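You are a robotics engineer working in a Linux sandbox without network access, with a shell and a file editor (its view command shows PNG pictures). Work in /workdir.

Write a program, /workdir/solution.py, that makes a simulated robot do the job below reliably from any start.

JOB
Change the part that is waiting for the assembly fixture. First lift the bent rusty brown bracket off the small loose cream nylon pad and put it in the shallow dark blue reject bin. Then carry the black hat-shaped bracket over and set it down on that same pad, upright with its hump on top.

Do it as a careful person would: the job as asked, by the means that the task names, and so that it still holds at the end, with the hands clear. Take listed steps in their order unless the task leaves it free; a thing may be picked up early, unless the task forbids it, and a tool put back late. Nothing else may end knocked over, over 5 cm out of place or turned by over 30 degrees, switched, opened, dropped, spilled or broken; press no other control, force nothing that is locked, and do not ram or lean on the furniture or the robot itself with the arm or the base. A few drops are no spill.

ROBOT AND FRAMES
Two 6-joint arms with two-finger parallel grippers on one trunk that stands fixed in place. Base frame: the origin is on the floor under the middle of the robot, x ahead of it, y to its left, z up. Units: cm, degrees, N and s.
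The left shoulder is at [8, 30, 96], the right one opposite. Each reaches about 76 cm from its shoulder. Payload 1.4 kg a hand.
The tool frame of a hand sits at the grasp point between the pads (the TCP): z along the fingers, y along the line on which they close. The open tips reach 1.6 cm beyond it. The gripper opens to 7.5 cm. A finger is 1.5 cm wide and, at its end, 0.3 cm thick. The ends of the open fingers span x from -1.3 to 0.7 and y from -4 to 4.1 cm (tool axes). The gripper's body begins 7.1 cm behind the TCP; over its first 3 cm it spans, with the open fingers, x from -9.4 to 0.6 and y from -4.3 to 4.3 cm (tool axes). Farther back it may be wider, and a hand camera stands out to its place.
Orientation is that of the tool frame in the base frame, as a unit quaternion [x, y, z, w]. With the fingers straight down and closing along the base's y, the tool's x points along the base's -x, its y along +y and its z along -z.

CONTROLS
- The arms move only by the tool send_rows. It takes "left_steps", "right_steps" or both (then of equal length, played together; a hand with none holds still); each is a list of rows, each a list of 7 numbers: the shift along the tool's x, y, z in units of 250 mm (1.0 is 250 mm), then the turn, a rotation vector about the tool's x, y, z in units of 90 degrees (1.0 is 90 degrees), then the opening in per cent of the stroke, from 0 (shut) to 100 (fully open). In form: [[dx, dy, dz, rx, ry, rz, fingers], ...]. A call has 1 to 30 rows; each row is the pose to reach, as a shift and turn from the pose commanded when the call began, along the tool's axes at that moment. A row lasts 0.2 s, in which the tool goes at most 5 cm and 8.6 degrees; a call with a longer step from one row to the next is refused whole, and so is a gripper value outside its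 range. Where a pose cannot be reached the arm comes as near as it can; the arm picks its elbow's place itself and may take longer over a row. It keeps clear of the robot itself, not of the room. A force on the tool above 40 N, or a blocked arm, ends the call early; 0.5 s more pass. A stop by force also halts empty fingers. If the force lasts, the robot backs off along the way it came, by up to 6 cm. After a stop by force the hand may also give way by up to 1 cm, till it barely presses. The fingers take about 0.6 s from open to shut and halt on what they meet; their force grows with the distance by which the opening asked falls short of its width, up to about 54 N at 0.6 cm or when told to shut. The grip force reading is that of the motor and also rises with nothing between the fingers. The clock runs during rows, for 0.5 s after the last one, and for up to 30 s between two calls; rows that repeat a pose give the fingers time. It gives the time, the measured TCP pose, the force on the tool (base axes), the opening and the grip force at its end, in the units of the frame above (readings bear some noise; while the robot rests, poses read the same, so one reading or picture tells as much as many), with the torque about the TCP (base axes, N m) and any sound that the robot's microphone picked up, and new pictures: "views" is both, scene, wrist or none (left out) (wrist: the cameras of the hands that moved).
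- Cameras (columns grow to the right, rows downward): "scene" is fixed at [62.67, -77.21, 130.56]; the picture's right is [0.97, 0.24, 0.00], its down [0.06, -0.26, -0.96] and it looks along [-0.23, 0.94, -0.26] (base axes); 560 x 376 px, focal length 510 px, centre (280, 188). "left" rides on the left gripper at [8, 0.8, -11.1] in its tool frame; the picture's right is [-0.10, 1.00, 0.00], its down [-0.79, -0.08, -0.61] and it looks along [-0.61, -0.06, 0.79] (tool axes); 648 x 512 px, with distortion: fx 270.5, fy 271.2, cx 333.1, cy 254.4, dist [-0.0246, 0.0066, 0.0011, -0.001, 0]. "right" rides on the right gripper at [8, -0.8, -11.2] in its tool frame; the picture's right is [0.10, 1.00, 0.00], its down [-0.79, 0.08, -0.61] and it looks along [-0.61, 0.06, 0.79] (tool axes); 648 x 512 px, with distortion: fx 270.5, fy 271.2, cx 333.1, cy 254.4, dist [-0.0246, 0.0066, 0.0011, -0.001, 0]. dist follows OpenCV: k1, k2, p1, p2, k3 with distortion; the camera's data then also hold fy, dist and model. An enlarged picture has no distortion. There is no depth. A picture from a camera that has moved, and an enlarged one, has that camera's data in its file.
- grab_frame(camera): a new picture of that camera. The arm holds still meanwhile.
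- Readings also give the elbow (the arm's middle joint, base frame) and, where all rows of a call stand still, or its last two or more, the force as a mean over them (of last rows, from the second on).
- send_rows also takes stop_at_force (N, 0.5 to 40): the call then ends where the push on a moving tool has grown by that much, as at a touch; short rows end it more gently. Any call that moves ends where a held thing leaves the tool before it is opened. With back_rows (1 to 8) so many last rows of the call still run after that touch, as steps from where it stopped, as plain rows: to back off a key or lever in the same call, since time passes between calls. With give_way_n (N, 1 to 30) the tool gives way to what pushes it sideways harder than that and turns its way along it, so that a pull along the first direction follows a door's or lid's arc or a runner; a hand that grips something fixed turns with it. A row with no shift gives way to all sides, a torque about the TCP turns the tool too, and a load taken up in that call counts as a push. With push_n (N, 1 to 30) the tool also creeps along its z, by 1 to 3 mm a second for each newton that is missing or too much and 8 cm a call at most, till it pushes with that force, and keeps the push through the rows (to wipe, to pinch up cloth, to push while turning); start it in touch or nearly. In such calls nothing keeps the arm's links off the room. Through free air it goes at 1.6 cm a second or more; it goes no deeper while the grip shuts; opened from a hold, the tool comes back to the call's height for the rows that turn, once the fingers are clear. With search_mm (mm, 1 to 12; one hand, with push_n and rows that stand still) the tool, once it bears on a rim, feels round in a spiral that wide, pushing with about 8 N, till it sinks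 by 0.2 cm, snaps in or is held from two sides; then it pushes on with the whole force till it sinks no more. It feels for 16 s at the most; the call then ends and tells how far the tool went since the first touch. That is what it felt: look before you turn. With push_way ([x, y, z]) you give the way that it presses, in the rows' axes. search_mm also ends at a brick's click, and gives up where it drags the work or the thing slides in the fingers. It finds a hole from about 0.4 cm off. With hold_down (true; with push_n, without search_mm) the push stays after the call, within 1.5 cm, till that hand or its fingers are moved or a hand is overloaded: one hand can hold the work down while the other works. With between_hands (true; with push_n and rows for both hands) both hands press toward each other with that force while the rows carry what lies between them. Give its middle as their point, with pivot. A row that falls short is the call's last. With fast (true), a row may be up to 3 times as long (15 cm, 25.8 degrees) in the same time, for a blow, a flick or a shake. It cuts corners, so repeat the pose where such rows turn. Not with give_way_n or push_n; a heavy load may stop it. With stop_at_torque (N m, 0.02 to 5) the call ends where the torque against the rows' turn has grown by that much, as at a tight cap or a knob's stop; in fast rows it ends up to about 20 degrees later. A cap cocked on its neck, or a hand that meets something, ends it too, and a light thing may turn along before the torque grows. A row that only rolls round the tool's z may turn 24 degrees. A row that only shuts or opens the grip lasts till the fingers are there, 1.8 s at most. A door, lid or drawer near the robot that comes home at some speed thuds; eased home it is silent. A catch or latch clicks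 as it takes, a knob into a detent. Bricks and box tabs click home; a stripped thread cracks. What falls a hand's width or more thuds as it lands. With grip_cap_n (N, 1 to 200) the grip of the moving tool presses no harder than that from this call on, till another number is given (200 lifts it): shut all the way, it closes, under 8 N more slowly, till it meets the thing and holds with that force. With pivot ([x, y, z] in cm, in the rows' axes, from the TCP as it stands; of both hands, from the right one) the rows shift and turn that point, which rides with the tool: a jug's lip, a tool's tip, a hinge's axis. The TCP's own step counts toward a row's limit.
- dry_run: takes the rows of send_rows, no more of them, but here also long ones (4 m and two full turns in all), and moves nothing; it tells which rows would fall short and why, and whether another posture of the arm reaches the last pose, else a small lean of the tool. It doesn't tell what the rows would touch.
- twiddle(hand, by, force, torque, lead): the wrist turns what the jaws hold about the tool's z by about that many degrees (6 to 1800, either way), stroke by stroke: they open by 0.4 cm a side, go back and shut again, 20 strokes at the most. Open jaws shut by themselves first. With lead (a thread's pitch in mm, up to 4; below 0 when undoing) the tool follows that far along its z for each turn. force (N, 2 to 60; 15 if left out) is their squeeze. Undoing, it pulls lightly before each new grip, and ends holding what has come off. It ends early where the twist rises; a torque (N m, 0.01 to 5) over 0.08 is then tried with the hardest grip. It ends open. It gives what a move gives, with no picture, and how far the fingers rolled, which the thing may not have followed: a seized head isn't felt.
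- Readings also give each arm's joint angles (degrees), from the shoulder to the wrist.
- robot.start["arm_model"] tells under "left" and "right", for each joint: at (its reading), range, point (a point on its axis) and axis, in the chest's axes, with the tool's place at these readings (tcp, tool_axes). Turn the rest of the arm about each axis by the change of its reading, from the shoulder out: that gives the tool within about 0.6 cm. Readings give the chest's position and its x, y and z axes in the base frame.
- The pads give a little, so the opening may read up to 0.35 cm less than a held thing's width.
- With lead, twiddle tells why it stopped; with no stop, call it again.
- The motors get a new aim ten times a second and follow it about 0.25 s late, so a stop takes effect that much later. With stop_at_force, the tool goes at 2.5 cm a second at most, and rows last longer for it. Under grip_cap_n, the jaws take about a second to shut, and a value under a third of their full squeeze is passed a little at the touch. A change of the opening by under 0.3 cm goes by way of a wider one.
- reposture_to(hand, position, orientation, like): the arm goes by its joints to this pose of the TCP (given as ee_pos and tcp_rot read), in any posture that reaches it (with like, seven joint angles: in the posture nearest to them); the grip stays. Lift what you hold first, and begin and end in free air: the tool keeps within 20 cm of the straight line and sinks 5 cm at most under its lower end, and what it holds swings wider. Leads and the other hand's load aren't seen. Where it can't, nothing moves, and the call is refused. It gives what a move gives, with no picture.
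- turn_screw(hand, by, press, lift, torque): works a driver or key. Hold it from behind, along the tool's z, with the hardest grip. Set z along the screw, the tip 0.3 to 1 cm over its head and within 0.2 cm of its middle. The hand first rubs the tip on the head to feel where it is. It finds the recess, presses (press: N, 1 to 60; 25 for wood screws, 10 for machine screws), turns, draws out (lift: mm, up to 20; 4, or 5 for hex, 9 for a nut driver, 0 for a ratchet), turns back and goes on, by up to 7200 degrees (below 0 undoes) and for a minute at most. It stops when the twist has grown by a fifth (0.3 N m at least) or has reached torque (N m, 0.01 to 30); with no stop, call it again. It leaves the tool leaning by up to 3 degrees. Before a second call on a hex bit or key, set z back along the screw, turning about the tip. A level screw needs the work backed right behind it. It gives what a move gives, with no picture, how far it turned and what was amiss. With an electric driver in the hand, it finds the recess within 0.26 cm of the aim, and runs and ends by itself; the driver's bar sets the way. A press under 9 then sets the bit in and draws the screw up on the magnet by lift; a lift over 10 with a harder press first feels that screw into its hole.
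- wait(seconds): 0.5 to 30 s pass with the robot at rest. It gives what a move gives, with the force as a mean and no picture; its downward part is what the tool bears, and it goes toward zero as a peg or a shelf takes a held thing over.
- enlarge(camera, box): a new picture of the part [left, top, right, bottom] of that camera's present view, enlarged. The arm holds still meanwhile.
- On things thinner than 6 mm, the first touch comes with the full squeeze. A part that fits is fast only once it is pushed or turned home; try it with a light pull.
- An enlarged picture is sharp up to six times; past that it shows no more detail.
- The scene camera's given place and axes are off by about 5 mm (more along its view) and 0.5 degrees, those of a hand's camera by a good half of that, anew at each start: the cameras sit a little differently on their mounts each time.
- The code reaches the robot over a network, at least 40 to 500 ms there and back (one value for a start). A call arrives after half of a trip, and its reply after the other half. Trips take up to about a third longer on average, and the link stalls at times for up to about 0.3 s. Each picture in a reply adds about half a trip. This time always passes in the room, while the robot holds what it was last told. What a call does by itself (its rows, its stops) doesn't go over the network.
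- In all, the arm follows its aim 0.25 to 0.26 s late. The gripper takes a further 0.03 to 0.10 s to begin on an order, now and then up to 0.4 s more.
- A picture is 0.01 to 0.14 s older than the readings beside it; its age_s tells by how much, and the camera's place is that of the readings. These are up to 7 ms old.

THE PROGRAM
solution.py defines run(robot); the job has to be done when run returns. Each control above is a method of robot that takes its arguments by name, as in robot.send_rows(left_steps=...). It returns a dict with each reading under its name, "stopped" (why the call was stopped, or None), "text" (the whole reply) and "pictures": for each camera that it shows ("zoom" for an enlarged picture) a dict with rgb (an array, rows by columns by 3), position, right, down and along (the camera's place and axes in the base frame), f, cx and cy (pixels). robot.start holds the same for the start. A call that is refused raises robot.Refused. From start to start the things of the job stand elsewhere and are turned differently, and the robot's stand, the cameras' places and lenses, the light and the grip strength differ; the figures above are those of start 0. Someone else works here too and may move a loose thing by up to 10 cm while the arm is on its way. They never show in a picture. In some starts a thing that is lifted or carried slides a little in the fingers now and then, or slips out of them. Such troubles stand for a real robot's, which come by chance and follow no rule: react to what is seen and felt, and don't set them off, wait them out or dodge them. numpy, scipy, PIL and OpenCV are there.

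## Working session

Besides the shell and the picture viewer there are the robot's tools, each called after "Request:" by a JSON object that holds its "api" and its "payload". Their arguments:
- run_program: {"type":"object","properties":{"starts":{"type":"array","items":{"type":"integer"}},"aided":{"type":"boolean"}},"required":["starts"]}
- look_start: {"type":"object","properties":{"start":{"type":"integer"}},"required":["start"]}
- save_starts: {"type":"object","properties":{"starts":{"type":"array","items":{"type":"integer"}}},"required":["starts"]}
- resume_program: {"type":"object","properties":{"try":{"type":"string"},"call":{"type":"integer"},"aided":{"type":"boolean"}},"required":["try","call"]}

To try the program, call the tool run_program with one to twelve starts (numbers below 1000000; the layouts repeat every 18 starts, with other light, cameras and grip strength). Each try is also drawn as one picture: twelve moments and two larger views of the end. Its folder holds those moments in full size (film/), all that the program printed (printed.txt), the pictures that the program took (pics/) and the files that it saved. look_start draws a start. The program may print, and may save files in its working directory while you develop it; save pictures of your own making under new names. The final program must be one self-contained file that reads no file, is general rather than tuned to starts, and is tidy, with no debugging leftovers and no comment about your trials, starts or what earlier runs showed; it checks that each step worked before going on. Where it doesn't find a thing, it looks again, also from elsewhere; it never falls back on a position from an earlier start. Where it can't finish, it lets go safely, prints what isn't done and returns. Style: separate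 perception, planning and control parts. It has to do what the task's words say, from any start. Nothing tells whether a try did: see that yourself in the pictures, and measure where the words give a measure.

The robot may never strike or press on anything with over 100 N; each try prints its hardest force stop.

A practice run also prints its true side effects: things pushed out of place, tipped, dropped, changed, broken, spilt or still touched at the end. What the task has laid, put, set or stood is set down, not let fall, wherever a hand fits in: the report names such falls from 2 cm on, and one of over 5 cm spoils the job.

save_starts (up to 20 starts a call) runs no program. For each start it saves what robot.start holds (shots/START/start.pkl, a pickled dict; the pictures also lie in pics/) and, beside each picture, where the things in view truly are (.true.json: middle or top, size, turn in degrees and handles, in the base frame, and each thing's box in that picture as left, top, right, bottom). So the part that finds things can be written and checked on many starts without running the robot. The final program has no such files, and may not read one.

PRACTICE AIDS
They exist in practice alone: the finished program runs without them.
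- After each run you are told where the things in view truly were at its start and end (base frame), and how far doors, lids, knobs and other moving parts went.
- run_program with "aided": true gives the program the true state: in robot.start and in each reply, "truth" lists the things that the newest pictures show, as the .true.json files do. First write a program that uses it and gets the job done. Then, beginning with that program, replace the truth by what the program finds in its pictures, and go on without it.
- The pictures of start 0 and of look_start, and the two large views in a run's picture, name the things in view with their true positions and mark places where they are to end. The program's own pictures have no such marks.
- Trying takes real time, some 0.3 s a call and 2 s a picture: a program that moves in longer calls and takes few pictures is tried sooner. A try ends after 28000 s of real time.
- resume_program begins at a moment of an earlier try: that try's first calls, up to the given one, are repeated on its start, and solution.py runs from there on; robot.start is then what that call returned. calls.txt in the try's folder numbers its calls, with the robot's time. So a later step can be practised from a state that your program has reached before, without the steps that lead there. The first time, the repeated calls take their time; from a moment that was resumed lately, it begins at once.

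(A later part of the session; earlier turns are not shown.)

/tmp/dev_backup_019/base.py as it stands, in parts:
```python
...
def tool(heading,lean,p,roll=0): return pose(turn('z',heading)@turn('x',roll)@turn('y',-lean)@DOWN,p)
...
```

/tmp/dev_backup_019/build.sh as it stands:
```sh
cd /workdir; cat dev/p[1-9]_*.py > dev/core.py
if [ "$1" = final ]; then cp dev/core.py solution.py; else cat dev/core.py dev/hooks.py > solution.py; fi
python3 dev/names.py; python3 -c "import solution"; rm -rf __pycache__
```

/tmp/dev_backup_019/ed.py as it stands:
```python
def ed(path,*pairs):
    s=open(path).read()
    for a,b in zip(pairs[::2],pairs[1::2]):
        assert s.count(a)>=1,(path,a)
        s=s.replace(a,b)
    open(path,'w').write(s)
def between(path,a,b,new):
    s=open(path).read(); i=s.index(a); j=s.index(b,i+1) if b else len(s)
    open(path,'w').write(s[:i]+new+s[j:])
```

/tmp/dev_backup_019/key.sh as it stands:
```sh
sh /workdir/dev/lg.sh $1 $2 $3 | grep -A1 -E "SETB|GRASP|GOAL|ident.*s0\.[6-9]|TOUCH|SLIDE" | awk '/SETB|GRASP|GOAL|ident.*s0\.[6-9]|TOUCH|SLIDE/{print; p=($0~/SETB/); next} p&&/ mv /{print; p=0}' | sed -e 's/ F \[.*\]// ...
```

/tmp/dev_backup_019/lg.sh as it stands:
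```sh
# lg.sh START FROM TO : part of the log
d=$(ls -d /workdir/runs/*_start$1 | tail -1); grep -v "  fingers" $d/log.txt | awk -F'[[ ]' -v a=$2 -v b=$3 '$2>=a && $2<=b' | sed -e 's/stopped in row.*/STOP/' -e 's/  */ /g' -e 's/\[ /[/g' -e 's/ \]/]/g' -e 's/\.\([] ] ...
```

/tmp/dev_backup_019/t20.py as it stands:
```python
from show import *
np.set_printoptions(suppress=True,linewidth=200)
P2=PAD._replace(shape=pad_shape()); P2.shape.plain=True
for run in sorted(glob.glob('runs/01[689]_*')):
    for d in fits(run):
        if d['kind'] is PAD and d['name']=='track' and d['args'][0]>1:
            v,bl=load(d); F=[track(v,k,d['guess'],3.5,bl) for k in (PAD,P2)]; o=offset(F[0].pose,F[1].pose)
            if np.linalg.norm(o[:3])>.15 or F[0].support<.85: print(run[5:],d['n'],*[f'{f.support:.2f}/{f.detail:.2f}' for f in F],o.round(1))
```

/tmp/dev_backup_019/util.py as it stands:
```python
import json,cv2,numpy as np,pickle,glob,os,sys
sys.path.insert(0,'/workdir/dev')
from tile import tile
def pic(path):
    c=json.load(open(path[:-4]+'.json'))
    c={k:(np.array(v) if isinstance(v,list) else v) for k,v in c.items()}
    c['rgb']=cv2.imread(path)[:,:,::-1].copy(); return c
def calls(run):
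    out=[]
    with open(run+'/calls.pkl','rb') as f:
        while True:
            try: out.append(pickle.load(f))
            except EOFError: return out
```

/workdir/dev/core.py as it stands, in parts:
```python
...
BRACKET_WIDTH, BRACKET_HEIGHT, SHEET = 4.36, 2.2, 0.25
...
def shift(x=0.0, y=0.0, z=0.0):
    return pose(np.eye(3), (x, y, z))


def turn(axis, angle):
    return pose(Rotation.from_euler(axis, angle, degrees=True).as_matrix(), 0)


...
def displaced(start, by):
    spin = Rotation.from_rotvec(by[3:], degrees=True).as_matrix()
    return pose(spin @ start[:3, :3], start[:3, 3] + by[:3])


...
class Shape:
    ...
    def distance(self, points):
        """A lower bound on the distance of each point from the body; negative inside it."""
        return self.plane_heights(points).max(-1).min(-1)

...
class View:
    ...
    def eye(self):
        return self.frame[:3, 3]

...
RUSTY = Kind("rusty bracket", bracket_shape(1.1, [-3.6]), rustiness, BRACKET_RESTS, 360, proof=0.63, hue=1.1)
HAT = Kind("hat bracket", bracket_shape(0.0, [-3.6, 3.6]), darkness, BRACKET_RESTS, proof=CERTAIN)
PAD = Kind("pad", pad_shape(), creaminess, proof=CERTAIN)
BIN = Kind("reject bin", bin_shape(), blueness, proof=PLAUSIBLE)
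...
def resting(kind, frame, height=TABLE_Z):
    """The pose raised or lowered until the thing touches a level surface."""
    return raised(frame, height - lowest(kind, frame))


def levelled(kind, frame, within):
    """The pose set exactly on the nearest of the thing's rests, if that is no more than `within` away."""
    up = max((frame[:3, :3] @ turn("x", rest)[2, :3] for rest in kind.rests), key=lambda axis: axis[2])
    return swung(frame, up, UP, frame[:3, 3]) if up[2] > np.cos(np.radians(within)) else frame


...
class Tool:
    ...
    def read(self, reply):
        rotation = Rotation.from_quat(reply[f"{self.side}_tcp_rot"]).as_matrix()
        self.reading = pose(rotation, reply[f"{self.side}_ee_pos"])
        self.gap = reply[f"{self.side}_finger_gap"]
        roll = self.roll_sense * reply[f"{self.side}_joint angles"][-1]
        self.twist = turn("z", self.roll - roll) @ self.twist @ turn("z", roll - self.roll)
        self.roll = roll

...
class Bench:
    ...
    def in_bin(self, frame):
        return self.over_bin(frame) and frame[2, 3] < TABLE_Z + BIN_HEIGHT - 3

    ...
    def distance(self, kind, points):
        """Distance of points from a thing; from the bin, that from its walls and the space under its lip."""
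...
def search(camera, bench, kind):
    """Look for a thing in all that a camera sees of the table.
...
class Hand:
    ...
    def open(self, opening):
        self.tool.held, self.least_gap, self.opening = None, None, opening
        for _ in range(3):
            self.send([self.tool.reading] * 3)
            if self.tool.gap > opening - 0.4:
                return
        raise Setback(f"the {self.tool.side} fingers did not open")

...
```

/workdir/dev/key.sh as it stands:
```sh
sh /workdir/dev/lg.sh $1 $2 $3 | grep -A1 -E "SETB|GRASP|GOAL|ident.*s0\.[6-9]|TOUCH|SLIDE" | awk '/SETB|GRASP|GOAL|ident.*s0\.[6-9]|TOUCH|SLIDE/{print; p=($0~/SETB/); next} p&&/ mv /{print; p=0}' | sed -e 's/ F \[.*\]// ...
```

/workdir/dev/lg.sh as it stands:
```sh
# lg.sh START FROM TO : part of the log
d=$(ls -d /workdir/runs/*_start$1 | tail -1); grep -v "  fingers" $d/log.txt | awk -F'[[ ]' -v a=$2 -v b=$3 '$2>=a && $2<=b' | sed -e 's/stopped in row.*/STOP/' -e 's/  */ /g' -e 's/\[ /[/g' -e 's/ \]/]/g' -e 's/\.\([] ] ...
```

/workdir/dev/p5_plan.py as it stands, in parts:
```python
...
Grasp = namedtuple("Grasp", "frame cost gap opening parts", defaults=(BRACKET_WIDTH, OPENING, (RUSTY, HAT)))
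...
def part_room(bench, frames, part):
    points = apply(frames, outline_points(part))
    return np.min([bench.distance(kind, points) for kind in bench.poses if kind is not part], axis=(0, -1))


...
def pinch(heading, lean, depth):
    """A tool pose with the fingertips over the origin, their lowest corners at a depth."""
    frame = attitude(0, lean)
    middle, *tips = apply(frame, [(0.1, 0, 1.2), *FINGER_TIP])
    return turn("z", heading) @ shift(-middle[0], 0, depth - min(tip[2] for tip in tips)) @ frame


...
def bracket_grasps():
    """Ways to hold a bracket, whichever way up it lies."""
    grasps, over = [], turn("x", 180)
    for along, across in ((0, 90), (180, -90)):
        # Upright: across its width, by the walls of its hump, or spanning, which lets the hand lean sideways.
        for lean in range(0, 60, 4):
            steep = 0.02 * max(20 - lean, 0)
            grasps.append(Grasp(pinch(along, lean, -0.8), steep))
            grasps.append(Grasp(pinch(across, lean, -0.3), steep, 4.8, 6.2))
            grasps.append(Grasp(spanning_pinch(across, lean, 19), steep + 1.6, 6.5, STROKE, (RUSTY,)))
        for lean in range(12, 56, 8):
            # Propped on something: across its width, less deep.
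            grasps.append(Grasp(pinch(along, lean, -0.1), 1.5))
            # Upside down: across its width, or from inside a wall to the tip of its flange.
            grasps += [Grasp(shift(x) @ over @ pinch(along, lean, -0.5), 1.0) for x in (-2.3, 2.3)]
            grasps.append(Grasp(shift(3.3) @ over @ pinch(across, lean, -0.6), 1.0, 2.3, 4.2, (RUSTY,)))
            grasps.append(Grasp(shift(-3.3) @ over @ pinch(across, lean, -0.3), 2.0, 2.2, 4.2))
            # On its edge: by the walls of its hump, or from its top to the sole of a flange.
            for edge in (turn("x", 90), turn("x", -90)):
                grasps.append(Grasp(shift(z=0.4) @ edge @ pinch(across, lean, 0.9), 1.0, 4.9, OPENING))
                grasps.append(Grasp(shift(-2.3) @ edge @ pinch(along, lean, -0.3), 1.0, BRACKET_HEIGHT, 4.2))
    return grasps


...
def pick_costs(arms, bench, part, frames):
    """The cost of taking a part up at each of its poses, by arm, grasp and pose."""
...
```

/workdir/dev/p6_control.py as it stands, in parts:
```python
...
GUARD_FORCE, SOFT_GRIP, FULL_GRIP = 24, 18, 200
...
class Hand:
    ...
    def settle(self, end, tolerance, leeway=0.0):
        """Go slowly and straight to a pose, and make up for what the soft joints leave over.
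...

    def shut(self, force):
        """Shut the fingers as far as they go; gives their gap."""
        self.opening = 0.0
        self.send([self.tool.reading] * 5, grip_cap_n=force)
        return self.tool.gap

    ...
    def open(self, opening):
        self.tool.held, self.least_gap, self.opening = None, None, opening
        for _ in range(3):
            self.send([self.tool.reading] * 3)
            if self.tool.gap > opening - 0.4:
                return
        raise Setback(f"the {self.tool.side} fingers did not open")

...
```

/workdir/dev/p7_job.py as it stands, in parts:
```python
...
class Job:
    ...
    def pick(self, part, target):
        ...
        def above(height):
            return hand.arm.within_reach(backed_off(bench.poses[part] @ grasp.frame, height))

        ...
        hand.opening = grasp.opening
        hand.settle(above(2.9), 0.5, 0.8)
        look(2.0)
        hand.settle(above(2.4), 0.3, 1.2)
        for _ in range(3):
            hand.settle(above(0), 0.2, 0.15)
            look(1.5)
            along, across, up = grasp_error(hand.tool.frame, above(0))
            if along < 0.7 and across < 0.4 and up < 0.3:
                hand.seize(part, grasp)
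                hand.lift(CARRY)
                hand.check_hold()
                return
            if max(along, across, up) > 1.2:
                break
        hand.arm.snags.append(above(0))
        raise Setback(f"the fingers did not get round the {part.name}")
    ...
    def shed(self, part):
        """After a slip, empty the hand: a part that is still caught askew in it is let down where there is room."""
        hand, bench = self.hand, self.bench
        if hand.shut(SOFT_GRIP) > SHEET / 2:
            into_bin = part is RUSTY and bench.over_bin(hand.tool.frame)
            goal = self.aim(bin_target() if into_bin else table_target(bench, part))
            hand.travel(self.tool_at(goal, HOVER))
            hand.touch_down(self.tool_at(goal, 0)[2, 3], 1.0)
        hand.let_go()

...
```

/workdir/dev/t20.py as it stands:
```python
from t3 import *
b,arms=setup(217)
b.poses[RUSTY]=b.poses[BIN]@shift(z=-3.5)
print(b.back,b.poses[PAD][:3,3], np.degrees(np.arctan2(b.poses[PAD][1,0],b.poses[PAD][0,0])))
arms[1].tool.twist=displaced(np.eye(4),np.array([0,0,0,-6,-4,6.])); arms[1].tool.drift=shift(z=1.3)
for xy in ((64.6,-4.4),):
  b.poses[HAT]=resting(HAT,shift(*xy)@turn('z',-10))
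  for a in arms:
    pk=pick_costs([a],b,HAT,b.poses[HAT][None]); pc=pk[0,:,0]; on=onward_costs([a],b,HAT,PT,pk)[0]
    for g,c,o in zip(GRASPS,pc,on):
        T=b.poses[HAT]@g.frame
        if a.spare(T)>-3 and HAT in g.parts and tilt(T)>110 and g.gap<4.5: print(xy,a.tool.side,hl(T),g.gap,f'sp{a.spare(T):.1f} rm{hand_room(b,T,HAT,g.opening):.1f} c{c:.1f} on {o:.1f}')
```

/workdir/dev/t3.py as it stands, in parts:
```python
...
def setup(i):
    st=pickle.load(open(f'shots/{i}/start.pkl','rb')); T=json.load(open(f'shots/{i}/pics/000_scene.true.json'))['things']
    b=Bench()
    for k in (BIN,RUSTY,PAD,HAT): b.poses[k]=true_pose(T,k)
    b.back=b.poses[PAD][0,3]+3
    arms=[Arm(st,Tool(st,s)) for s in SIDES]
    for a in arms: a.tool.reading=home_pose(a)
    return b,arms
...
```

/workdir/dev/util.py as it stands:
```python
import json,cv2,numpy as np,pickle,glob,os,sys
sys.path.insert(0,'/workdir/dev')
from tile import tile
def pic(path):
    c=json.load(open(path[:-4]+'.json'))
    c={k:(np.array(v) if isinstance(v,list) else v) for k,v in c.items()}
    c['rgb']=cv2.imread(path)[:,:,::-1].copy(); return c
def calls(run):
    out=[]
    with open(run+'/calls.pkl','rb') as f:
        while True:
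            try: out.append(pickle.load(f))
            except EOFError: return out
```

```bash
cd /workdir && python3 - <<'E'
import glob,re,numpy as np
R=[]
for d in sorted(glob.glob('runs/0[12][0-9]_*')+glob.glob('runs/030*')):
    try: L=open(d+'/log.txt').read().splitlines()
    except: continue
    for s in 'lr':
        t=[[float(x) for x in re.search(r'twist \[(.*)\]',l).group(1).split()] for l in L if f'align {s} same' in l]
        if len(t)>2: R.append(np.median(t,axis=0))
R=np.array(R); print(len(R),R.mean(0),R.std(0),np.percentile(R[:,1],[2,10,50,90,98]))
E
for d in runs/0[12][0-9]_* runs/030*; do grep -B12 -A25 -m1 "is not where it was" $d/log.txt 2>/dev/null | grep -E "GRASP" | cut -d' ' -f3-4,6-12 | cut -c1-45| tr '\n' '|' | sed "s#^#$d #;s/$/\n/"; done
```

```text
145 [-0.3862069  -0.24482759  0.04827586] [1.71277636 2.12871763 2.95910293] [-4. -3.  0.  3.  4.]
runs/010_start1 GRASP hat left [58.   2.8 92.3] h-10|
runs/013_start0 GRASP hat left [ 53.4 -11.1  92.6] h-26|
runs/013_start4 GRASP hat right [ 50.  -29.9  92.3]|GRASP hat right [ 54.5 -30.8  92.6] h21|
runs/013_start7 GRASP hat right [ 50.2 -31.8  92.3] h23|GRASP hat right [ 56.  -31.6  92.3]|GRASP hat right [ 56.  -31.6  92.3]|
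runs/016_start199 GRASP rusty left [59.5  1.2 92.3] h-20 r0|GRASP rusty left [62.1  7.3 92.3] h-33 r0|GRASP rusty left [62.1  7.3 92.3] h-33 r0|
runs/016_start203 GRASP hat right [ 42.7 -16.   92.6]|GRASP hat right [ 42.7 -16.   92.6]|GRASP hat right [ 37.5 -13.3  92.3] h83|GRASP hat right [ 37.5 -13.3  92.3] h83|
runs/017_start4 GRASP rusty right [45.9 -4.8 92.5] h30 r0 l20|GRASP hat right [ 45.8 -20.2  91.9] h-76|GRASP hat right [ 45.8 -20.2  91.9] h-76|
runs/018_start199 GRASP hat left [57.8  1.5 91.9] h-10 r0|GRASP hat left [49.6  5.1 91.9] h-2 r0|
runs/018_start218 GRASP hat right [ 50.8 -18.8  91.9] h58|GRASP hat right [ 51.6 -28.7  91.9] h58|GRASP hat right [ 51.6 -28.8  91.9] h58|
runs/019_start222 GRASP rusty left [54.3 -5.2 93.3] h-7 r-10 l4|GRASP rusty left [60.7  1.2 92.4] h-7 r0|GRASP rusty left [60.8  1.2 92.4] h-7 r0|
runs/019_start223 GRASP hat left [34.7 37.  92.6] h-14 r-1|
runs/022_start236 GRASP hat right [ 51.5 -20.1  91.9] h58|GRASP hat right [ 50.  -26.  |
runs/022_start253 GRASP rusty left [50.9 18.2 92. ] h52 r0|GRASP rusty left [42.4 14.3 92.1] h49 r0 l20|GRASP rusty left [42.4 14.2 92.1] h49 r0 l24|
runs/022_start256 GRASP rusty left [ 49.9 -10.4  92. ]|GRASP rusty left [ 49.9 -10.3  91.9] h-45|GRASP rusty right [ 54.4 -12.3  92. ]|GRASP rusty right [ 55.5 -12.8  91.9] h-39|
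runs/030_start217 GRASP hat left [57.   2.4 91.9] h-10|GRASP hat right [62.1 -5.7 91.9] h-10 r0 l44|
runs/030_start242 GRASP rusty right [57.  -0.4 92.7] h2 r8|GRASP rusty right [52.6  0.5 92.6] h86 r0|GRASP rusty right [52.6  0.5 92.6] h86 r0|
runs/030_start252 GRASP hat left [ 53.8 -10.1  92.4] h-26|GRASP hat left [ 53.8 -10.1  92.4] h-26|GRASP hat left [ 49.3 -14.8  92.4] h-28|GRASP hat left [ 49.3 -14.8  92.4] h-28|
runs/030_start259 GRASP rusty left [47.4 -8.1 92. ] h-29 r0|GRASP rusty left [41.1 -3.3 92. ] h-22 r0|GRASP rusty left [41.1 -3.3 92. ] h-22 r0|
```

```bash
cd /workdir && cat > dev/t21.py <<'E'
from t3 import *
def one(i):
    out=[]
    for k in range(40):
        rng=np.random.default_rng(100*i+k); b,arms=setup(i); part=HAT
        for a in arms: a.tool.twist=displaced(np.eye(4),np.r_[0,0,0,rng.normal(0,(1.7,2.2,3))]); a.tool.drift=shift(*rng.normal(0,.6,3))
        if part is HAT: b.poses[RUSTY]=b.poses[BIN]@shift(z=-3.5)
        H=b.poses[part]
        for _ in range(200):
            r=rng.uniform(4,10); a=rng.uniform(0,6.28)
            T=resting(part,levelled(part,shift(r*np.cos(a),r*np.sin(a))@H,20))
            if part_room(b,T,part)>0.5 and not b.in_bin(T) and b.back-20<T[0,3]<b.back+5: break
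        else: continue
        b.poses[part]=T
        pk=pick_costs(arms,b,part,T[None]); c=pk.min()
        d=min(np.linalg.norm(T[:2,3]-a.foot[:2]) for a in arms)
        out.append((i,part.name[:3],*T[:2,3].round(1),round(np.degrees(np.arctan2(T[1,0],T[0,0]))),'d',round(d,1),'room',round(float(part_room(b,T,part)),1),'bin',round(float(b.distance(BIN,T[None,:3,3])[0]),1),'pad',*(b.poses[PAD]-T)[:2,3].round(),round(c,1)))
    return out
if __name__=='__main__':
    with Pool(2) as p: R=sum(p.map(one,range(18)),[])
    for r in R:
        if r[-1]>12: print(*r)
    c=np.array([r[-1] for r in R]); print(len(c),np.isinf(c).sum(),(c>9).sum(),(c>5).sum())
E
python3 dev/t21.py | tail -1
python3 - <<'E'
import sys; sys.path.insert(0,'dev')
from ed import *
ed('dev/p5_plan.py','''        for lean in range(12, 56, 8):
            # Propped''','''        for lean in range(40, 58, 3):
            # Far away: by the end or the side that is nearest.
            grasps.append(Grasp(turn("z", along) @ shift(-1.5) @ pinch(0, lean, -0.3), 2.0))
            grasps.append(Grasp(turn("z", across) @ shift(-0.9) @ pinch(0, lean, -0.1), 2.5, 4.7, 6.2))
        for lean in range(12, 56, 8):
            # Propped''')
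E
sh dev/build.sh; python3 dev/t21.py
```

```text
720 0 1 3
35932 222
720 0 0 1
```

```bash
cd /workdir && python3 dev/t20.py | grep -v inf; cat runs/030_start242/printed.txt; sh dev/key.sh 242 0 400 | grep -v GOAL
```

```text
35932 222
61.0 [58.  12.9 90.7] 0.0
(64.6, -4.4) left [64. -4. 92.] h-10 r0 l52 4.36 sp-0.3 rm0.5 c12.0 on 2.1
(64.6, -4.4) left [62. -4. 92.] h-10 r0 l49 4.36 sp-0.3 rm1.8 c8.5 on 0.6
(64.6, -4.4) left [62. -4. 92.] h-10 r0 l52 4.36 sp0.9 rm1.0 c8.7 on 1.1
(64.6, -4.4) left [62. -4. 92.] h-10 r0 l55 4.36 sp2.0 rm0.2 c11.8 on 3.1
(64.6, -4.4) left [64. -4. 92.] h-10 r0 l52 4.36 sp-0.5 rm1.2 c10.8 on 0.9
(64.6, -4.4) right [62. -4. 92.] h-10 r0 l52 4.36 sp-0.3 rm1.0 c11.6 on 2.2
(64.6, -4.4) right [62. -4. 92.] h-10 r0 l55 4.36 sp0.7 rm0.2 c13.4 on 3.2
Looking again: the rusty bracket has slipped.
Looking again: the rusty bracket is not where it was.
Looking again: the fingers did not get round the rusty bracket.
Looking again: the fingers did not get round the rusty bracket.
Looking again: the fingers did not get round the rusty bracket.
Done: the rusty bracket is in the reject bin and the hat bracket stands on the pad.
[6 9s] identify reject bin [49.9 22.9 95] y-1 t1 s0.87 v1.00 
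[8 9s] identify rusty [58.1 -0.1 91.3] y-90 t10 s0.81 v1.00 
[10 9s] identify hat [50.9 -17.6 90.6] y124 t0 s0.81 v1.00 
[11 9s] GRASP rusty right [57.5 -1.1 92.6] h0 r9 l36 op7.5 c1.6 sp1.8 rm1.2
[15 30s] GRASP rusty right [57.5 -1.1 92.6] h0 r9 l36 op7.5 c1.6 sp2.0 rm1.2
[28 51s] SETBACK the rusty has slipped
[28 51s] mv r 7 [57.5 -1.3 95.7] h1 r9 l36 err [-0 0.1 1.2] 1 gap 4.83 STOP
[44 75s] TOUCH False above -1.02 leeway 1.0 load [51.3 -6.1 91.3] y-43 t15
[52 86s] identify rusty [57.6 0.7 92] y-88 t11 s0.81 v1.00 
[53 86s] GRASP rusty right [57 -0.4 92.7] h2 r8 l36 op7.5 c1.6 sp2.6 rm0.5
[57 99s] SETBACK the rusty is not where it was
[58 103s] mv r 10 [57 -1 104] h3 r12 l44 err [0.3 0.2 -1.2] 1 gap 7.5 
[64 110s] identify rusty [52.7 1.2 91] y-94 t1 s0.66 v1.00 
[65 110s] GRASP rusty right [52.6 0.5 92.6] h86 r0 l44 op6.4 c1.5 sp1.7 rm0.4
[69 126s] GRASP rusty right [52.6 0.5 92.6] h86 r0 l44 op6.4 c1.5 sp2.7 rm0.4
[88 150s] SETBACK the fingers did not get round the rusty
[89 155s] mv r 19 [52.9 0.6 104] h86 r-7 l50 err [-0.4 -0.3 -3.1] 7 gap 6.45 
[100 175s] identify rusty [53 0.9 90.8] y-96 t1 s0.78 v1.00 
[101 175s] identify rusty [43.5 41 89.9] y153 t1 s0.99 v0.07 
[102 175s] identify rusty [47.5 32.2 91.5] y177 t177 s0.66 v0.58 
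[105 190s] identify rusty [52.5 1.2 90.8] y-96 t1 s0.77 v1.00 
[106 190s] GRASP rusty right [52.4 0.4 92.6] h84 r0 l44 op6.4 c1.5 sp1.8 rm0.4
[110 206s] GRASP rusty right [52.4 0.4 92.6] h84 r0 l44 op6.4 c1.5 sp2.9 rm0.4
[129 229s] SETBACK the fingers did not get round the rusty
[130 234s] mv r 19 [53.4 0.8 104] h84 r-8 l51 err [-0.5 -0.2 -3.3] 7 gap 6.45 
[136 243s] identify rusty [52.6 1.1 90.8] y-96 t1 s0.81 v1.00 
[137 243s] GRASP rusty right [52.5 0.3 92.6] h84 r0 l44 op6.4 c1.5 sp1.6 rm0.4
[141 259s] GRASP rusty right [52.5 0.3 92.6] h84 r0 l44 op6.4 c1.5 sp3.0 rm0.4
[160 282s] SETBACK the fingers did not get round the rusty
[161 287s] mv r 19 [52.6 0.4 104] h83 r-6 l49 err [-0.4 -0.1 -3.4] 6 gap 6.45 
[167 297s] identify rusty [52.7 0.8 90.9] y-97 t1 s0.75 v1.00 
[168 297s] GRASP rusty right [52.6 0.1 92.6] h83 r0 l44 op6.4 c1.5 sp1.5 rm0.4
[172 314s] GRASP rusty right [52.6 0.1 92.6] h83 r0 l44 op6.4 c1.5 sp3.1 rm0.4
[199 356s] TOUCH True above -0.47 leeway 2.5 load [51.7 -6.2 90.7] y165 t3
[205 369s] GRASP rusty left [51.1 -6.1 92] h-16 r0 l36 op6.4 c0.0 sp2.2 rm3.0
[209 378s] GRASP rusty left [51 -6 92] h-16 r0 l40 op6.4 c0.0 sp3.0 rm3.0
[229 410s] SLIDE [0.25 0.11 -0.29] [-0 1 -0] s0.66 gap 4.34 tip [0.07 -0.01 -0.84]
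[235 419s] TOUCH True above -0.17 leeway 2.5 load [51.1 18.6 91.3] y107 t1
[242 434s] GRASP hat right [50.5 -16.9 91.9] h-56 r-0 l44 op6.4 c0.0 sp4.3 rm2.6
[246 440s] GRASP hat right [50.5 -16.9 91.9] h-56 r0 l44 op6.4 c0.0 sp3.9 rm2.6
[274 481s] TOUCH True above 0.27 leeway 0.9 load [58.3 -0.1 92.8] y-139 t0
```

```bash
cd /workdir && sh dev/lg.sh 242 20 92 | cut -c1-120; cat dev/show.py
```

```text
[20 39s] mv r 3 [57.5 -1.6 95.2] h0 r9 l36 err [0.2 0 0.9] 2 gap 7.5 F [-11 -6 -3] 
[21 39s] track rusty [58.3 -0.3 91.9] y-90 t10 s0.94 v0.89 d[0.1 -0.3 0] [0 -0 -0]
[21 39s] align r same drift [-0 0.5 -0.1] twist [2 -1 -1]
[22 42s] mv r 10 [57.5 -1.1 92.6] h1 r10 l37 err [0.1 -0.1 -0.2] 1 gap 7.5 F [6 4 4] 
[23 44s] mv r 2 [57.5 -1.1 92.6] h1 r9 l36 err [0.1 -0.1 -0.2] 0 gap 7.5 F [8 4 3] 
[24 45s] mv r 2 [57.5 -1.2 92.6] h1 r9 l36 err [0 -0 -0.1] 0 gap 7.5 F [5 4 1] 
[25 46s] mv r 2 [57.5 -1.1 92.6] h1 r9 l36 err [-0 0.1 -0.1] 0 gap 7.5 F [5 3 0] 
[26 46s] track rusty [58 0.1 92] y-90 t10 s0.88 v0.87 d[-0.2 0.1 0.1] [-0 -0 -0]
[26 46s] align r same drift [0.2 0.3 -0.2] twist [1 -1 -1]
[27 48s] mv r 5 [57.6 -1.3 92.3] h1 r9 l36 err [-0.1 -0.1 0.1] 0 gap 6.58 F [5 4 2] 
[28 51s] SETBACK the rusty has slipped
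[28 51s] mv r 7 [57.5 -1.3 95.7] h1 r9 l36 err [-0 0.1 1.2] 1 gap 4.83 F [10 6 4] STOP
[29 53s] mv r 5 [57.5 -1.3 96.9] h1 r10 l37 err [-0.1 0 0.1] 0 gap 1.82 F [-3 -4 -1] 
[29 53s] GOAL None [51.5 -7.4 92.9] h43 r9 l24 [51.1 -6.3 92.3] y-43 t16 c2.3 sp2.3 rm3.4
[30 54s] mv r 2 [57.4 -1.2 98.4] h1 r10 l38 err [0.1 -0.1 -0.1] 0 gap 0.0 F [5 4 3] 
[31 57s] mv r 13 [51.5 -7.4 98.4] h44 r8 l27 err [-0.1 0.2 -0.5] 1 gap 0.0 F [-7 -2 -4] 
[32 59s] mv r 3 [51.4 -7.2 97.4] h43 r8 l25 err [-0.2 -0 -0.4] 1 gap 0.0 F [-6 -2 -4] 
[33 60s] mv r 3 [51.2 -7.2 96.4] h43 r8 l25 err [0.1 0 0.2] 0 gap 0.0 F [7 3 2] 
[34 61s] mv r 3 [51.3 -7.2 96.1] h43 r8 l25 err [0 0 0] 0 gap 0.0 F [8 3 1] 
[35 63s] mv r 3 [51.3 -7.2 95.6] h43 r8 l25 err [0.1 -0 0.1] 0 gap 0.0 F [6 2 3] 
[36 64s] mv r 3 [51.4 -7.2 95.1] h43 r8 l25 err [0 0 0.1] 0 gap 0.0 F [6 2 2] 
[37 65s] mv r 3 [51.4 -7.2 94.7] h43 r8 l25 err [-0 -0 -0.1] 0 gap 0.0 F [-6 -0 -3] 
[38 67s] mv r 3 [51.4 -7.2 94] h43 r8 l25 err [0 0 -0] 0 gap 0.0 F [7 2 2] 
[39 68s] mv r 3 [51.4 -7.2 93.5] h43 r8 l25 err [0 -0 0.1] 0 gap 0.0 F [6 3 2] 
[40 69s] mv r 3 [51.4 -7.2 93] h43 r8 l25 err [0 -0 -0] 0 gap 0.0 F [5 2 0] 
[41 71s] mv r 3 [51.5 -7.2 92.5] h43 r8 l25 err [0 -0 0.1] 0 gap 0.0 F [6 2 1] 
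[42 72s] mv r 3 [51.5 -7.2 92] h43 r8 l25 err [0.1 0 0.1] 0 gap 0.0 F [4 2 1] 
[43 73s] mv r 3 [51.6 -7.2 91.5] h43 r8 l25 err [0 -0 0.3] 0 gap 0.0 F [5 2 2] 
[44 75s] mv r 3 [51.6 -7.2 91.8] h43 r8 l25 err [0 0 0] 0 gap 0.0 F [5 2 1] 
[44 75s] TOUCH False above -1.02 leeway 1.0 load [51.3 -6.1 91.3] y-43 t15
[45 76s] mv r 3 [51.6 -7.2 91.8] h43 r8 l25 err [-0.2 0.3 0.1] 1 gap 1.49 F [6 1 2] 
[46 81s] mv r 20 [51.4 -7 104] h45 r7 l34 err [-0.1 -0.2 -1] 1 gap 1.5 F [4 1 1] 
[48 83s] mv r 3 [51.4 -7.2 103] h44 r6 l33 err [0 0.1 0.2] 0 gap 6.42 F [4 2 2] 
[49 84s] mv r 3 [51.4 -7.1 105] h45 r5 l35 err [-0.1 -0.1 0.5] 1 gap 6.42 F [2 1 1] 
[50 86s] mv r 7 [47.7 -8 105] h28 r0 l25 err [0.1 -0.1 -0.6] 1 gap 6.42 F [-4 -4 -4] 
[52 86s] identify rusty [57.6 0.7 92] y-88 t11 s0.81 v1.00 
[53 86s] GRASP rusty right [57 -0.4 92.7] h2 r8 l36 op7.5 c1.6 sp2.6 rm0.5
[54 97s] mv r 11 [57 -1.1 104.4] h3 r12 l44 err [-0.2 -0.1 1.2] 0 gap 7.5 F [-9 -6 -5] 
[55 99s] mv r 6 [57 -1.1 98.1] h2 r9 l38 err [0.1 0.2 0.2] 1 gap 7.5 F [-5 -3 -1] 
[57 99s] track rusty [53.5 1 90.7] y-87 t10 s0.36 v0.65 d[-4 0.2 -1.2] [13 11 1]
[57 99s] SETBACK the rusty is not where it was
[58 103s] mv r 10 [57 -1 104] h3 r12 l44 err [0.3 0.2 -1.2] 1 gap 7.5 F [10 6 4] 
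[60 106s] mv r 3 [57.3 -0.8 102.8] h3 r11 l43 err [-0 -0.1 0.2] 0 gap 6.59 F [-0 0 -1] 
[61 107s] mv r 3 [57.2 -0.9 105] h3 r13 l46 err [-0 0 -0.9] 1 gap 6.45 F [0 -0 -1] 
[62 110s] mv r 10 [50.7 -3.4 105] h31 r0 l35 err [0.3 -0 0.7] 2 gap 6.45 F [11 7 6] 
[64 110s] identify rusty [52.7 1.2 91] y-94 t1 s0.66 v1.00 
[65 110s] GRASP rusty right [52.6 0.5 92.6] h86 r0 l44 op6.4 c1.5 sp1.7 rm0.4
[66 124s] mv r 17 [52.6 0.5 105.6] h85 r-11 l52 err [-0.2 0 0.6] 1 gap 6.45 F [-4 -1 -1] 
[67 126s] mv r 6 [52.6 0.5 98.1] h86 r-3 l46 err [0.1 0.2 0.3] 1 gap 6.45 F [1 0 0] 
[69 126s] track rusty [52.9 0.9 91.4] y-94 t1 s0.96 v1.00 d[0.2 -0.3 0.2] [1 -1 -0]
[69 126s] align r same drift [0 0.8 -0.4] twist [0 3 -1]
[69 126s] GRASP rusty right [52.6 0.5 92.6] h86 r0 l44 op6.4 c1.5 sp2.7 rm0.4
[70 128s] mv r 3 [52.6 0.5 98.1] h86 r-1 l45 err [-0.1 0.1 0.4] 1 gap 6.45 F [7 2 3] 
[71 131s] mv r 9 [52.6 0.5 95.5] h86 r-2 l45 err [-0.1 -0.2 -1.2] 2 gap 6.45 F [7 3 2] 
[72 132s] mv r 4 [52.6 0.4 95.3] h86 r0 l44 err [0 -0.1 0.3] 1 gap 6.45 F [-4 -2 -2] 
[73 132s] track rusty [52.6 1.2 91.2] y-94 t0 s0.90 v1.00 d[-0.1 0 0.1] [0 0 -0]
[73 132s] align r same drift [0.1 0.8 -0.5] twist [0 3 -1]
[74 136s] mv r 9 [52.6 0.5 92.6] h86 r-0 l44 err [0.2 0.1 0.4] 1 gap 6.43 F [6 3 3] 
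[75 137s] mv r 3 [52.7 0.5 92.7] h86 r-1 l44 err [0.2 0.1 0.3] 1 gap 6.43 F [7 2 4] 
[76 138s] mv r 2 [52.7 0.5 92.8] h86 r-1 l45 err [0.2 0.1 0.2] 1 gap 6.43 F [8 2 4] 
[77 139s] mv r 2 [52.7 0.5 92.7] h86 r-2 l45 err [0.2 0.1 0.2] 1 gap 6.43 F [8 2 4] 
[78 139s] track rusty [52.7 1.4 91.1] y-94 t0 s0.80 v1.00 d[-0 0.2 -0.1] [0 -0 0]
[78 139s] align r same drift [0.1 0.6 -0.4] twist [1 3 -1]
[79 141s] mv r 3 [52.6 0.5 92.6] h86 r-2 l45 err [0.2 0 0.3] 1 gap 6.43 F [6 2 4] 
[80 142s] mv r 3 [52.7 0.5 92.7] h86 r-1 l44 err [-0.1 0 0.3] 1 gap 6.45 F [-3 -1 1] 
[81 144s] mv r 2 [52.6 0.5 92.7] h86 r-2 l45 err [-0 0 0.3] 0 gap 6.45 F [1 1 2] 
[82 145s] mv r 2 [52.6 0.5 92.7] h86 r-2 l45 err [0.1 -0.2 0.2] 0 gap 6.45 F [-4 -2 4] 
[83 145s] track rusty [52.7 1.3 91.1] y-94 t0 s0.82 v1.00 d[0 0 -0.1] [0 0 -0]
[83 145s] align r same drift [0.1 0.6 -0.3] twist [1 3 -1]
[84 146s] mv r 3 [52.6 0.5 92.6] h86 r-2 l45 err [0 0.1 0.4] 1 gap 6.43 F [1 -1 5] 
[85 148s] mv r 2 [52.6 0.5 92.7] h86 r-2 l45 err [0.4 0.3 0.2] 1 gap 6.45 F [4 1 5] 
[86 149s] mv r 3 [52.8 0.6 92.7] h86 r-1 l45 err [-0.1 0.1 0.3] 1 gap 6.45 F [-6 -3 2] 
[87 150s] mv r 2 [52.7 0.5 92.7] h86 r-1 l45 err [0.2 0.2 0.3] 0 gap 6.45 F [4 2 6] 
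[88 150s] track rusty [52.7 1.2 91.1] y-94 t0 s0.81 v1.00 d[-0 -0 -0] [-0 0 0]
[88 150s] align r same drift [0.1 0.6 -0.3] twist [1 3 -1]
[88 150s] SETBACK the fingers did not get round the rusty
[89 155s] mv r 19 [52.9 0.6 104] h86 r-7 l50 err [-0.4 -0.3 -3.1] 7 gap 6.45 F [-4 -0 -3] 
[90 157s] mv r 7 [52.9 0.6 104] h86 r-7 l50 err [-0.1 0.1 -0.6] 1 gap 6.45 F [8 4 3] 
[92 159s] mv r 3 [52.8 0.8 103.4] h86 r-6 l50 err [0 0 -0] 0 gap 6.45 F [6 3 3] 
from util import *
import core as S
from core import *
from draw import overlay
K={k.name:k for k in (RUSTY,HAT,PAD,BIN)}
def fits(run):
    out=[]
    with open(run+'/fits.pkl','rb') as f:
        while True:
            try: d=pickle.load(f)
            except EOFError: return out
            d['kind']=K[d['kind']]; d['run']=run; out.append(d)
def load(d):
    p=sorted([q for q in glob.glob(f"{d['run']}/pics/*.png") if '/000_' not in q],key=lambda q:int(os.path.basename(q).split('_')[0]))[d['p']-1]
    return View(pic(p),d['frame']),[(Shape(s),T) for s,T in d['blockers']]
def draw(d,P=None):
    v,bl=load(d); im=overlay(S,v,[(d['kind'].shape,d['pose'] if P is None else P)],blockers=bl)
    cv2.putText(im,f"{d['run'].split('start')[1]}:{d['n']} {d['kind'].name[:5]} {d['support']:.2f}",(5,30),0,1,(0,0,255),2); return im
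if __name__=='__main__':
    ims=[]
    for a in sys.argv[1:]:
        s,ns=a.split(':'); run=os.path.dirname(sorted(glob.glob(f'runs/*_start{s}/fits.pkl'))[-1])
        ims+=[draw(d) for d in fits(run) if not ns or str(d['n']) in ns.split(',')]
    n=2 if len(ims)<3 else 3 if len(ims)<7 else 4 if len(ims)<13 else 5
    tile(ims,n,scale={2:.9,3:.65,4:.55,5:.47}[n])
```

```bash
cd /workdir && python3 dev/show.py 242:25,26,52,57,64,69,73,78,83,88
```

```text
(no output)
```

View /workdir/dev/t.png

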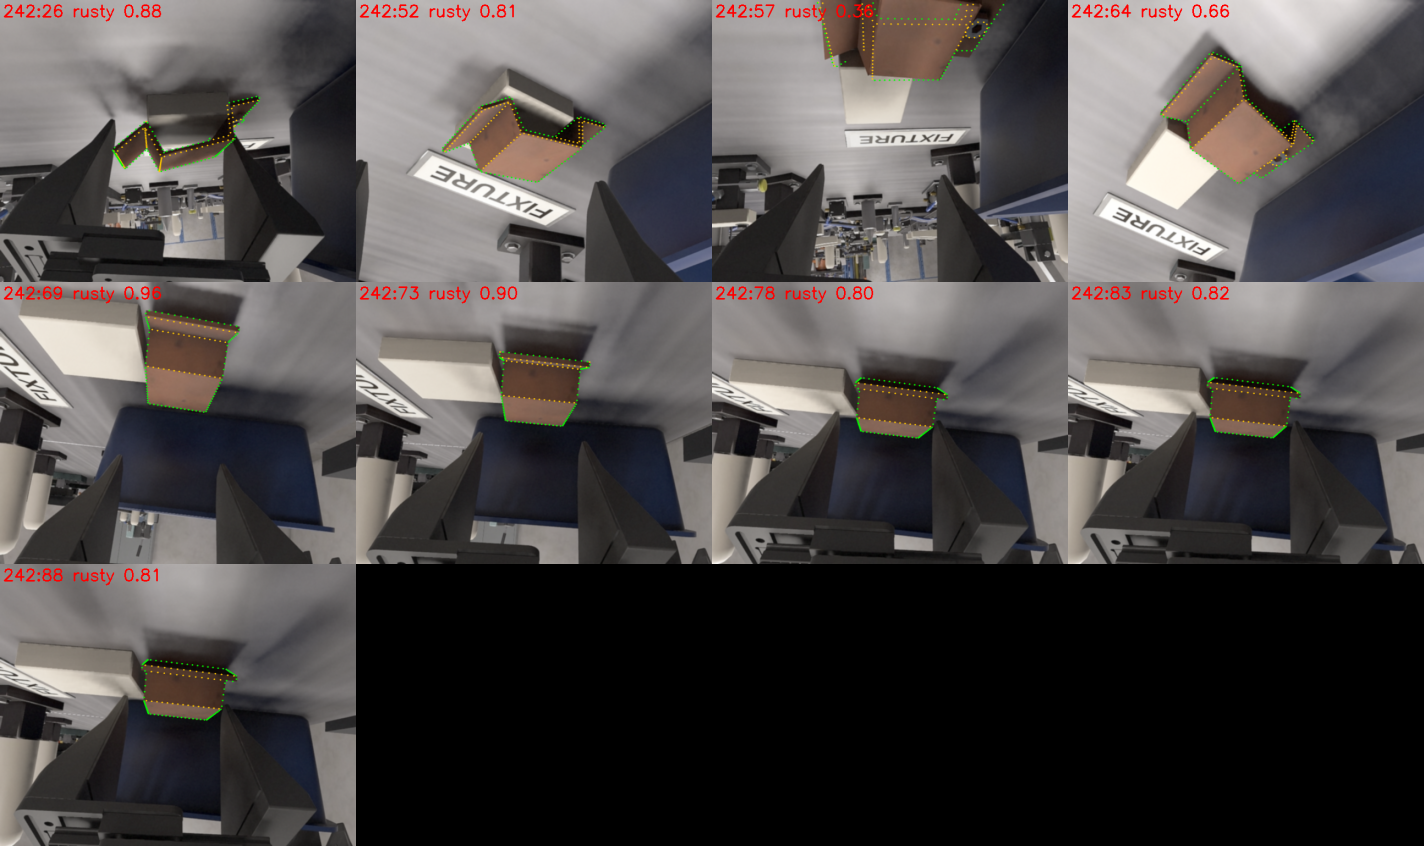

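```bash
cd /workdir && python3 - <<'E'
import sys; sys.path.insert(0,'dev')
from ed import *
ed('dev/p7_job.py','''        for _ in range(3):
            hand.settle(above(0), 0.2, 0.15)''','''        for most_up in (0.3, 0.3, 0.55):
            hand.settle(above(0), 0.2, 0.15)''','across < 0.4 and up < 0.3:','across < 0.4 and up < most_up:',
'hand.shut(SOFT_GRIP) > SHEET / 2','hand.shut(SOFT_GRIP, rows=15) > SHEET / 2')
ed('dev/p6_control.py','def shut(self, force):','def shut(self, force, rows=5):','[self.tool.reading] * 5, grip_cap_n','[self.tool.reading] * rows, grip_cap_n')
E
for s in 227 4; do cat runs/030_start$s/printed.txt; sh dev/key.sh $s 0 400 | grep -v GOAL; done
```

```text
Done: the rusty bracket is in the reject bin and the hat bracket stands on the pad.
[6 9s] identify reject bin [46.5 34.6 94.2] y-177 t1 s0.87 v1.00 
[8 9s] identify rusty [57.9 1.1 91.2] y-90 t11 s0.85 v1.01 
[10 9s] identify hat [48.3 -13.6 90.6] y118 t1 s0.97 v1.00 
[11 9s] GRASP rusty left [57.3 1.3 93.2] h-0 r-11 l36 op6.2 c0.0 sp2.4 rm4.2
[15 30s] GRASP rusty left [57.2 1.3 93.2] h-0 r-11 l40 op6.2 c0.0 sp2.2 rm4.2
[38 67s] TOUCH True above 0.11 leeway 2.5 load [47 -1 91.3] y-90 t3
[42 72s] GRASP rusty left [47.3 -0.2 92.1] h-93 r-0 l28 op6.4 c0.0 sp1.8 rm2.4
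[45 81s] GRASP rusty left [47.3 -0.1 92] h-93 r-0 l32 op6.4 c0.0 sp1.3 rm1.8
[70 127s] TOUCH True above -0.19 leeway 2.5 load [47.9 30.3 91.7] y-87 t13
[77 145s] GRASP hat right [47.9 -13 91.9] h-62 r-0 l40 op6.4 c0.0 sp2.4 rm3.7
[81 152s] GRASP hat right [47.9 -13 91.9] h-62 r-0 l40 op6.4 c0.0 sp2.2 rm3.7
[103 189s] TOUCH True above 0.06 leeway 0.9 load [58 1.1 92.6] y-148 t0
Looking again: the rusty bracket has slipped.
Done: the rusty bracket is in the reject bin and the hat bracket stands on the pad.
[7 11s] identify reject bin [49.1 24.1 94.8] y167 t1 s0.82 v0.94 
[12 18s] identify rusty [56.8 -6.4 89.7] y-91 t13 s0.75 v1.00 
[15 24s] identify hat [51 -32.8 90.5] y112 t1 s0.90 v1.00 
[16 24s] GRASP rusty right [56.1 -6.2 93.5] h-1 r-12 l41 op6.2 c0.0 sp3.4 rm4.0
[40 64s] SLIDE [0.37 -0.01 0.28] [1 1 1] s0.88 gap 4.75 tip [0 -0.19 0.05]
[51 76s] TOUCH True above -0.04 leeway 2.5 load [50.4 -12.5 91.6] y-46 t10
[57 88s] GRASP rusty left [49 -12.1 92] h-46 r-0 l40 op6.4 c0.0 sp2.4 rm3.7
[61 96s] GRASP rusty left [55.8 -13.6 92.5] h-44 r-0 l52 op6.4 c1.5 sp0.6 rm1.2
[76 115s] SETBACK the rusty has slipped
[76 115s] mv l 6 [48.2 -13.4 95.6] h-44 r0 l57 err [0.5 -0.3 1.5] 3 gap 0.0 STOP
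[84 126s] identify rusty [52.3 -12.7 91.7] y-23 t1 s0.99 v1.00 
[86 143s] GRASP rusty right [52 -12.6 92.1] h-23 r-0 l20 op6.4 c0.0 sp2.4 rm4.0
[90 150s] GRASP rusty right [51.9 -12.5 92.1] h-23 r0 l24 op6.4 c0.0 sp2.6 rm4.2
[107 167s] SLIDE [0.14 0.02 0.44] [-1 -1 0] s0.81 gap 4.35 tip [-0.18 0.01 -0.36]
[114 175s] TOUCH True above 0.25 leeway 2.5 load [50 -12.7 91.4] y-30 t2
[121 188s] GRASP rusty left [49.2 -12.1 91.9] h-30 r-0 l44 op6.4 c0.0 sp2.3 rm2.7
[125 196s] GRASP rusty left [49.2 -12.1 91.9] h-30 r-0 l44 op6.4 c0.0 sp2.5 rm2.7
[141 219s] SLIDE [0.5 -0 -0.01] [-0 -4 -1] s0.95 gap 4.32 tip [0.33 0 -0.69]
[151 236s] TOUCH True above 0.43 leeway 2.5 load [49 28.8 91.9] y77 t0
[158 249s] GRASP hat right [50.7 -32.1 91.9] h-68 r0 l40 op6.4 c0.0 sp5.3 rm2.7
[163 257s] GRASP hat right [50.7 -32.1 91.9] h-68 r0 l40 op6.4 c0.0 sp4.6 rm2.7
[189 294s] TOUCH True above 0.31 leeway 0.9 load [57.3 -6.4 92.8] y-144 t0
```

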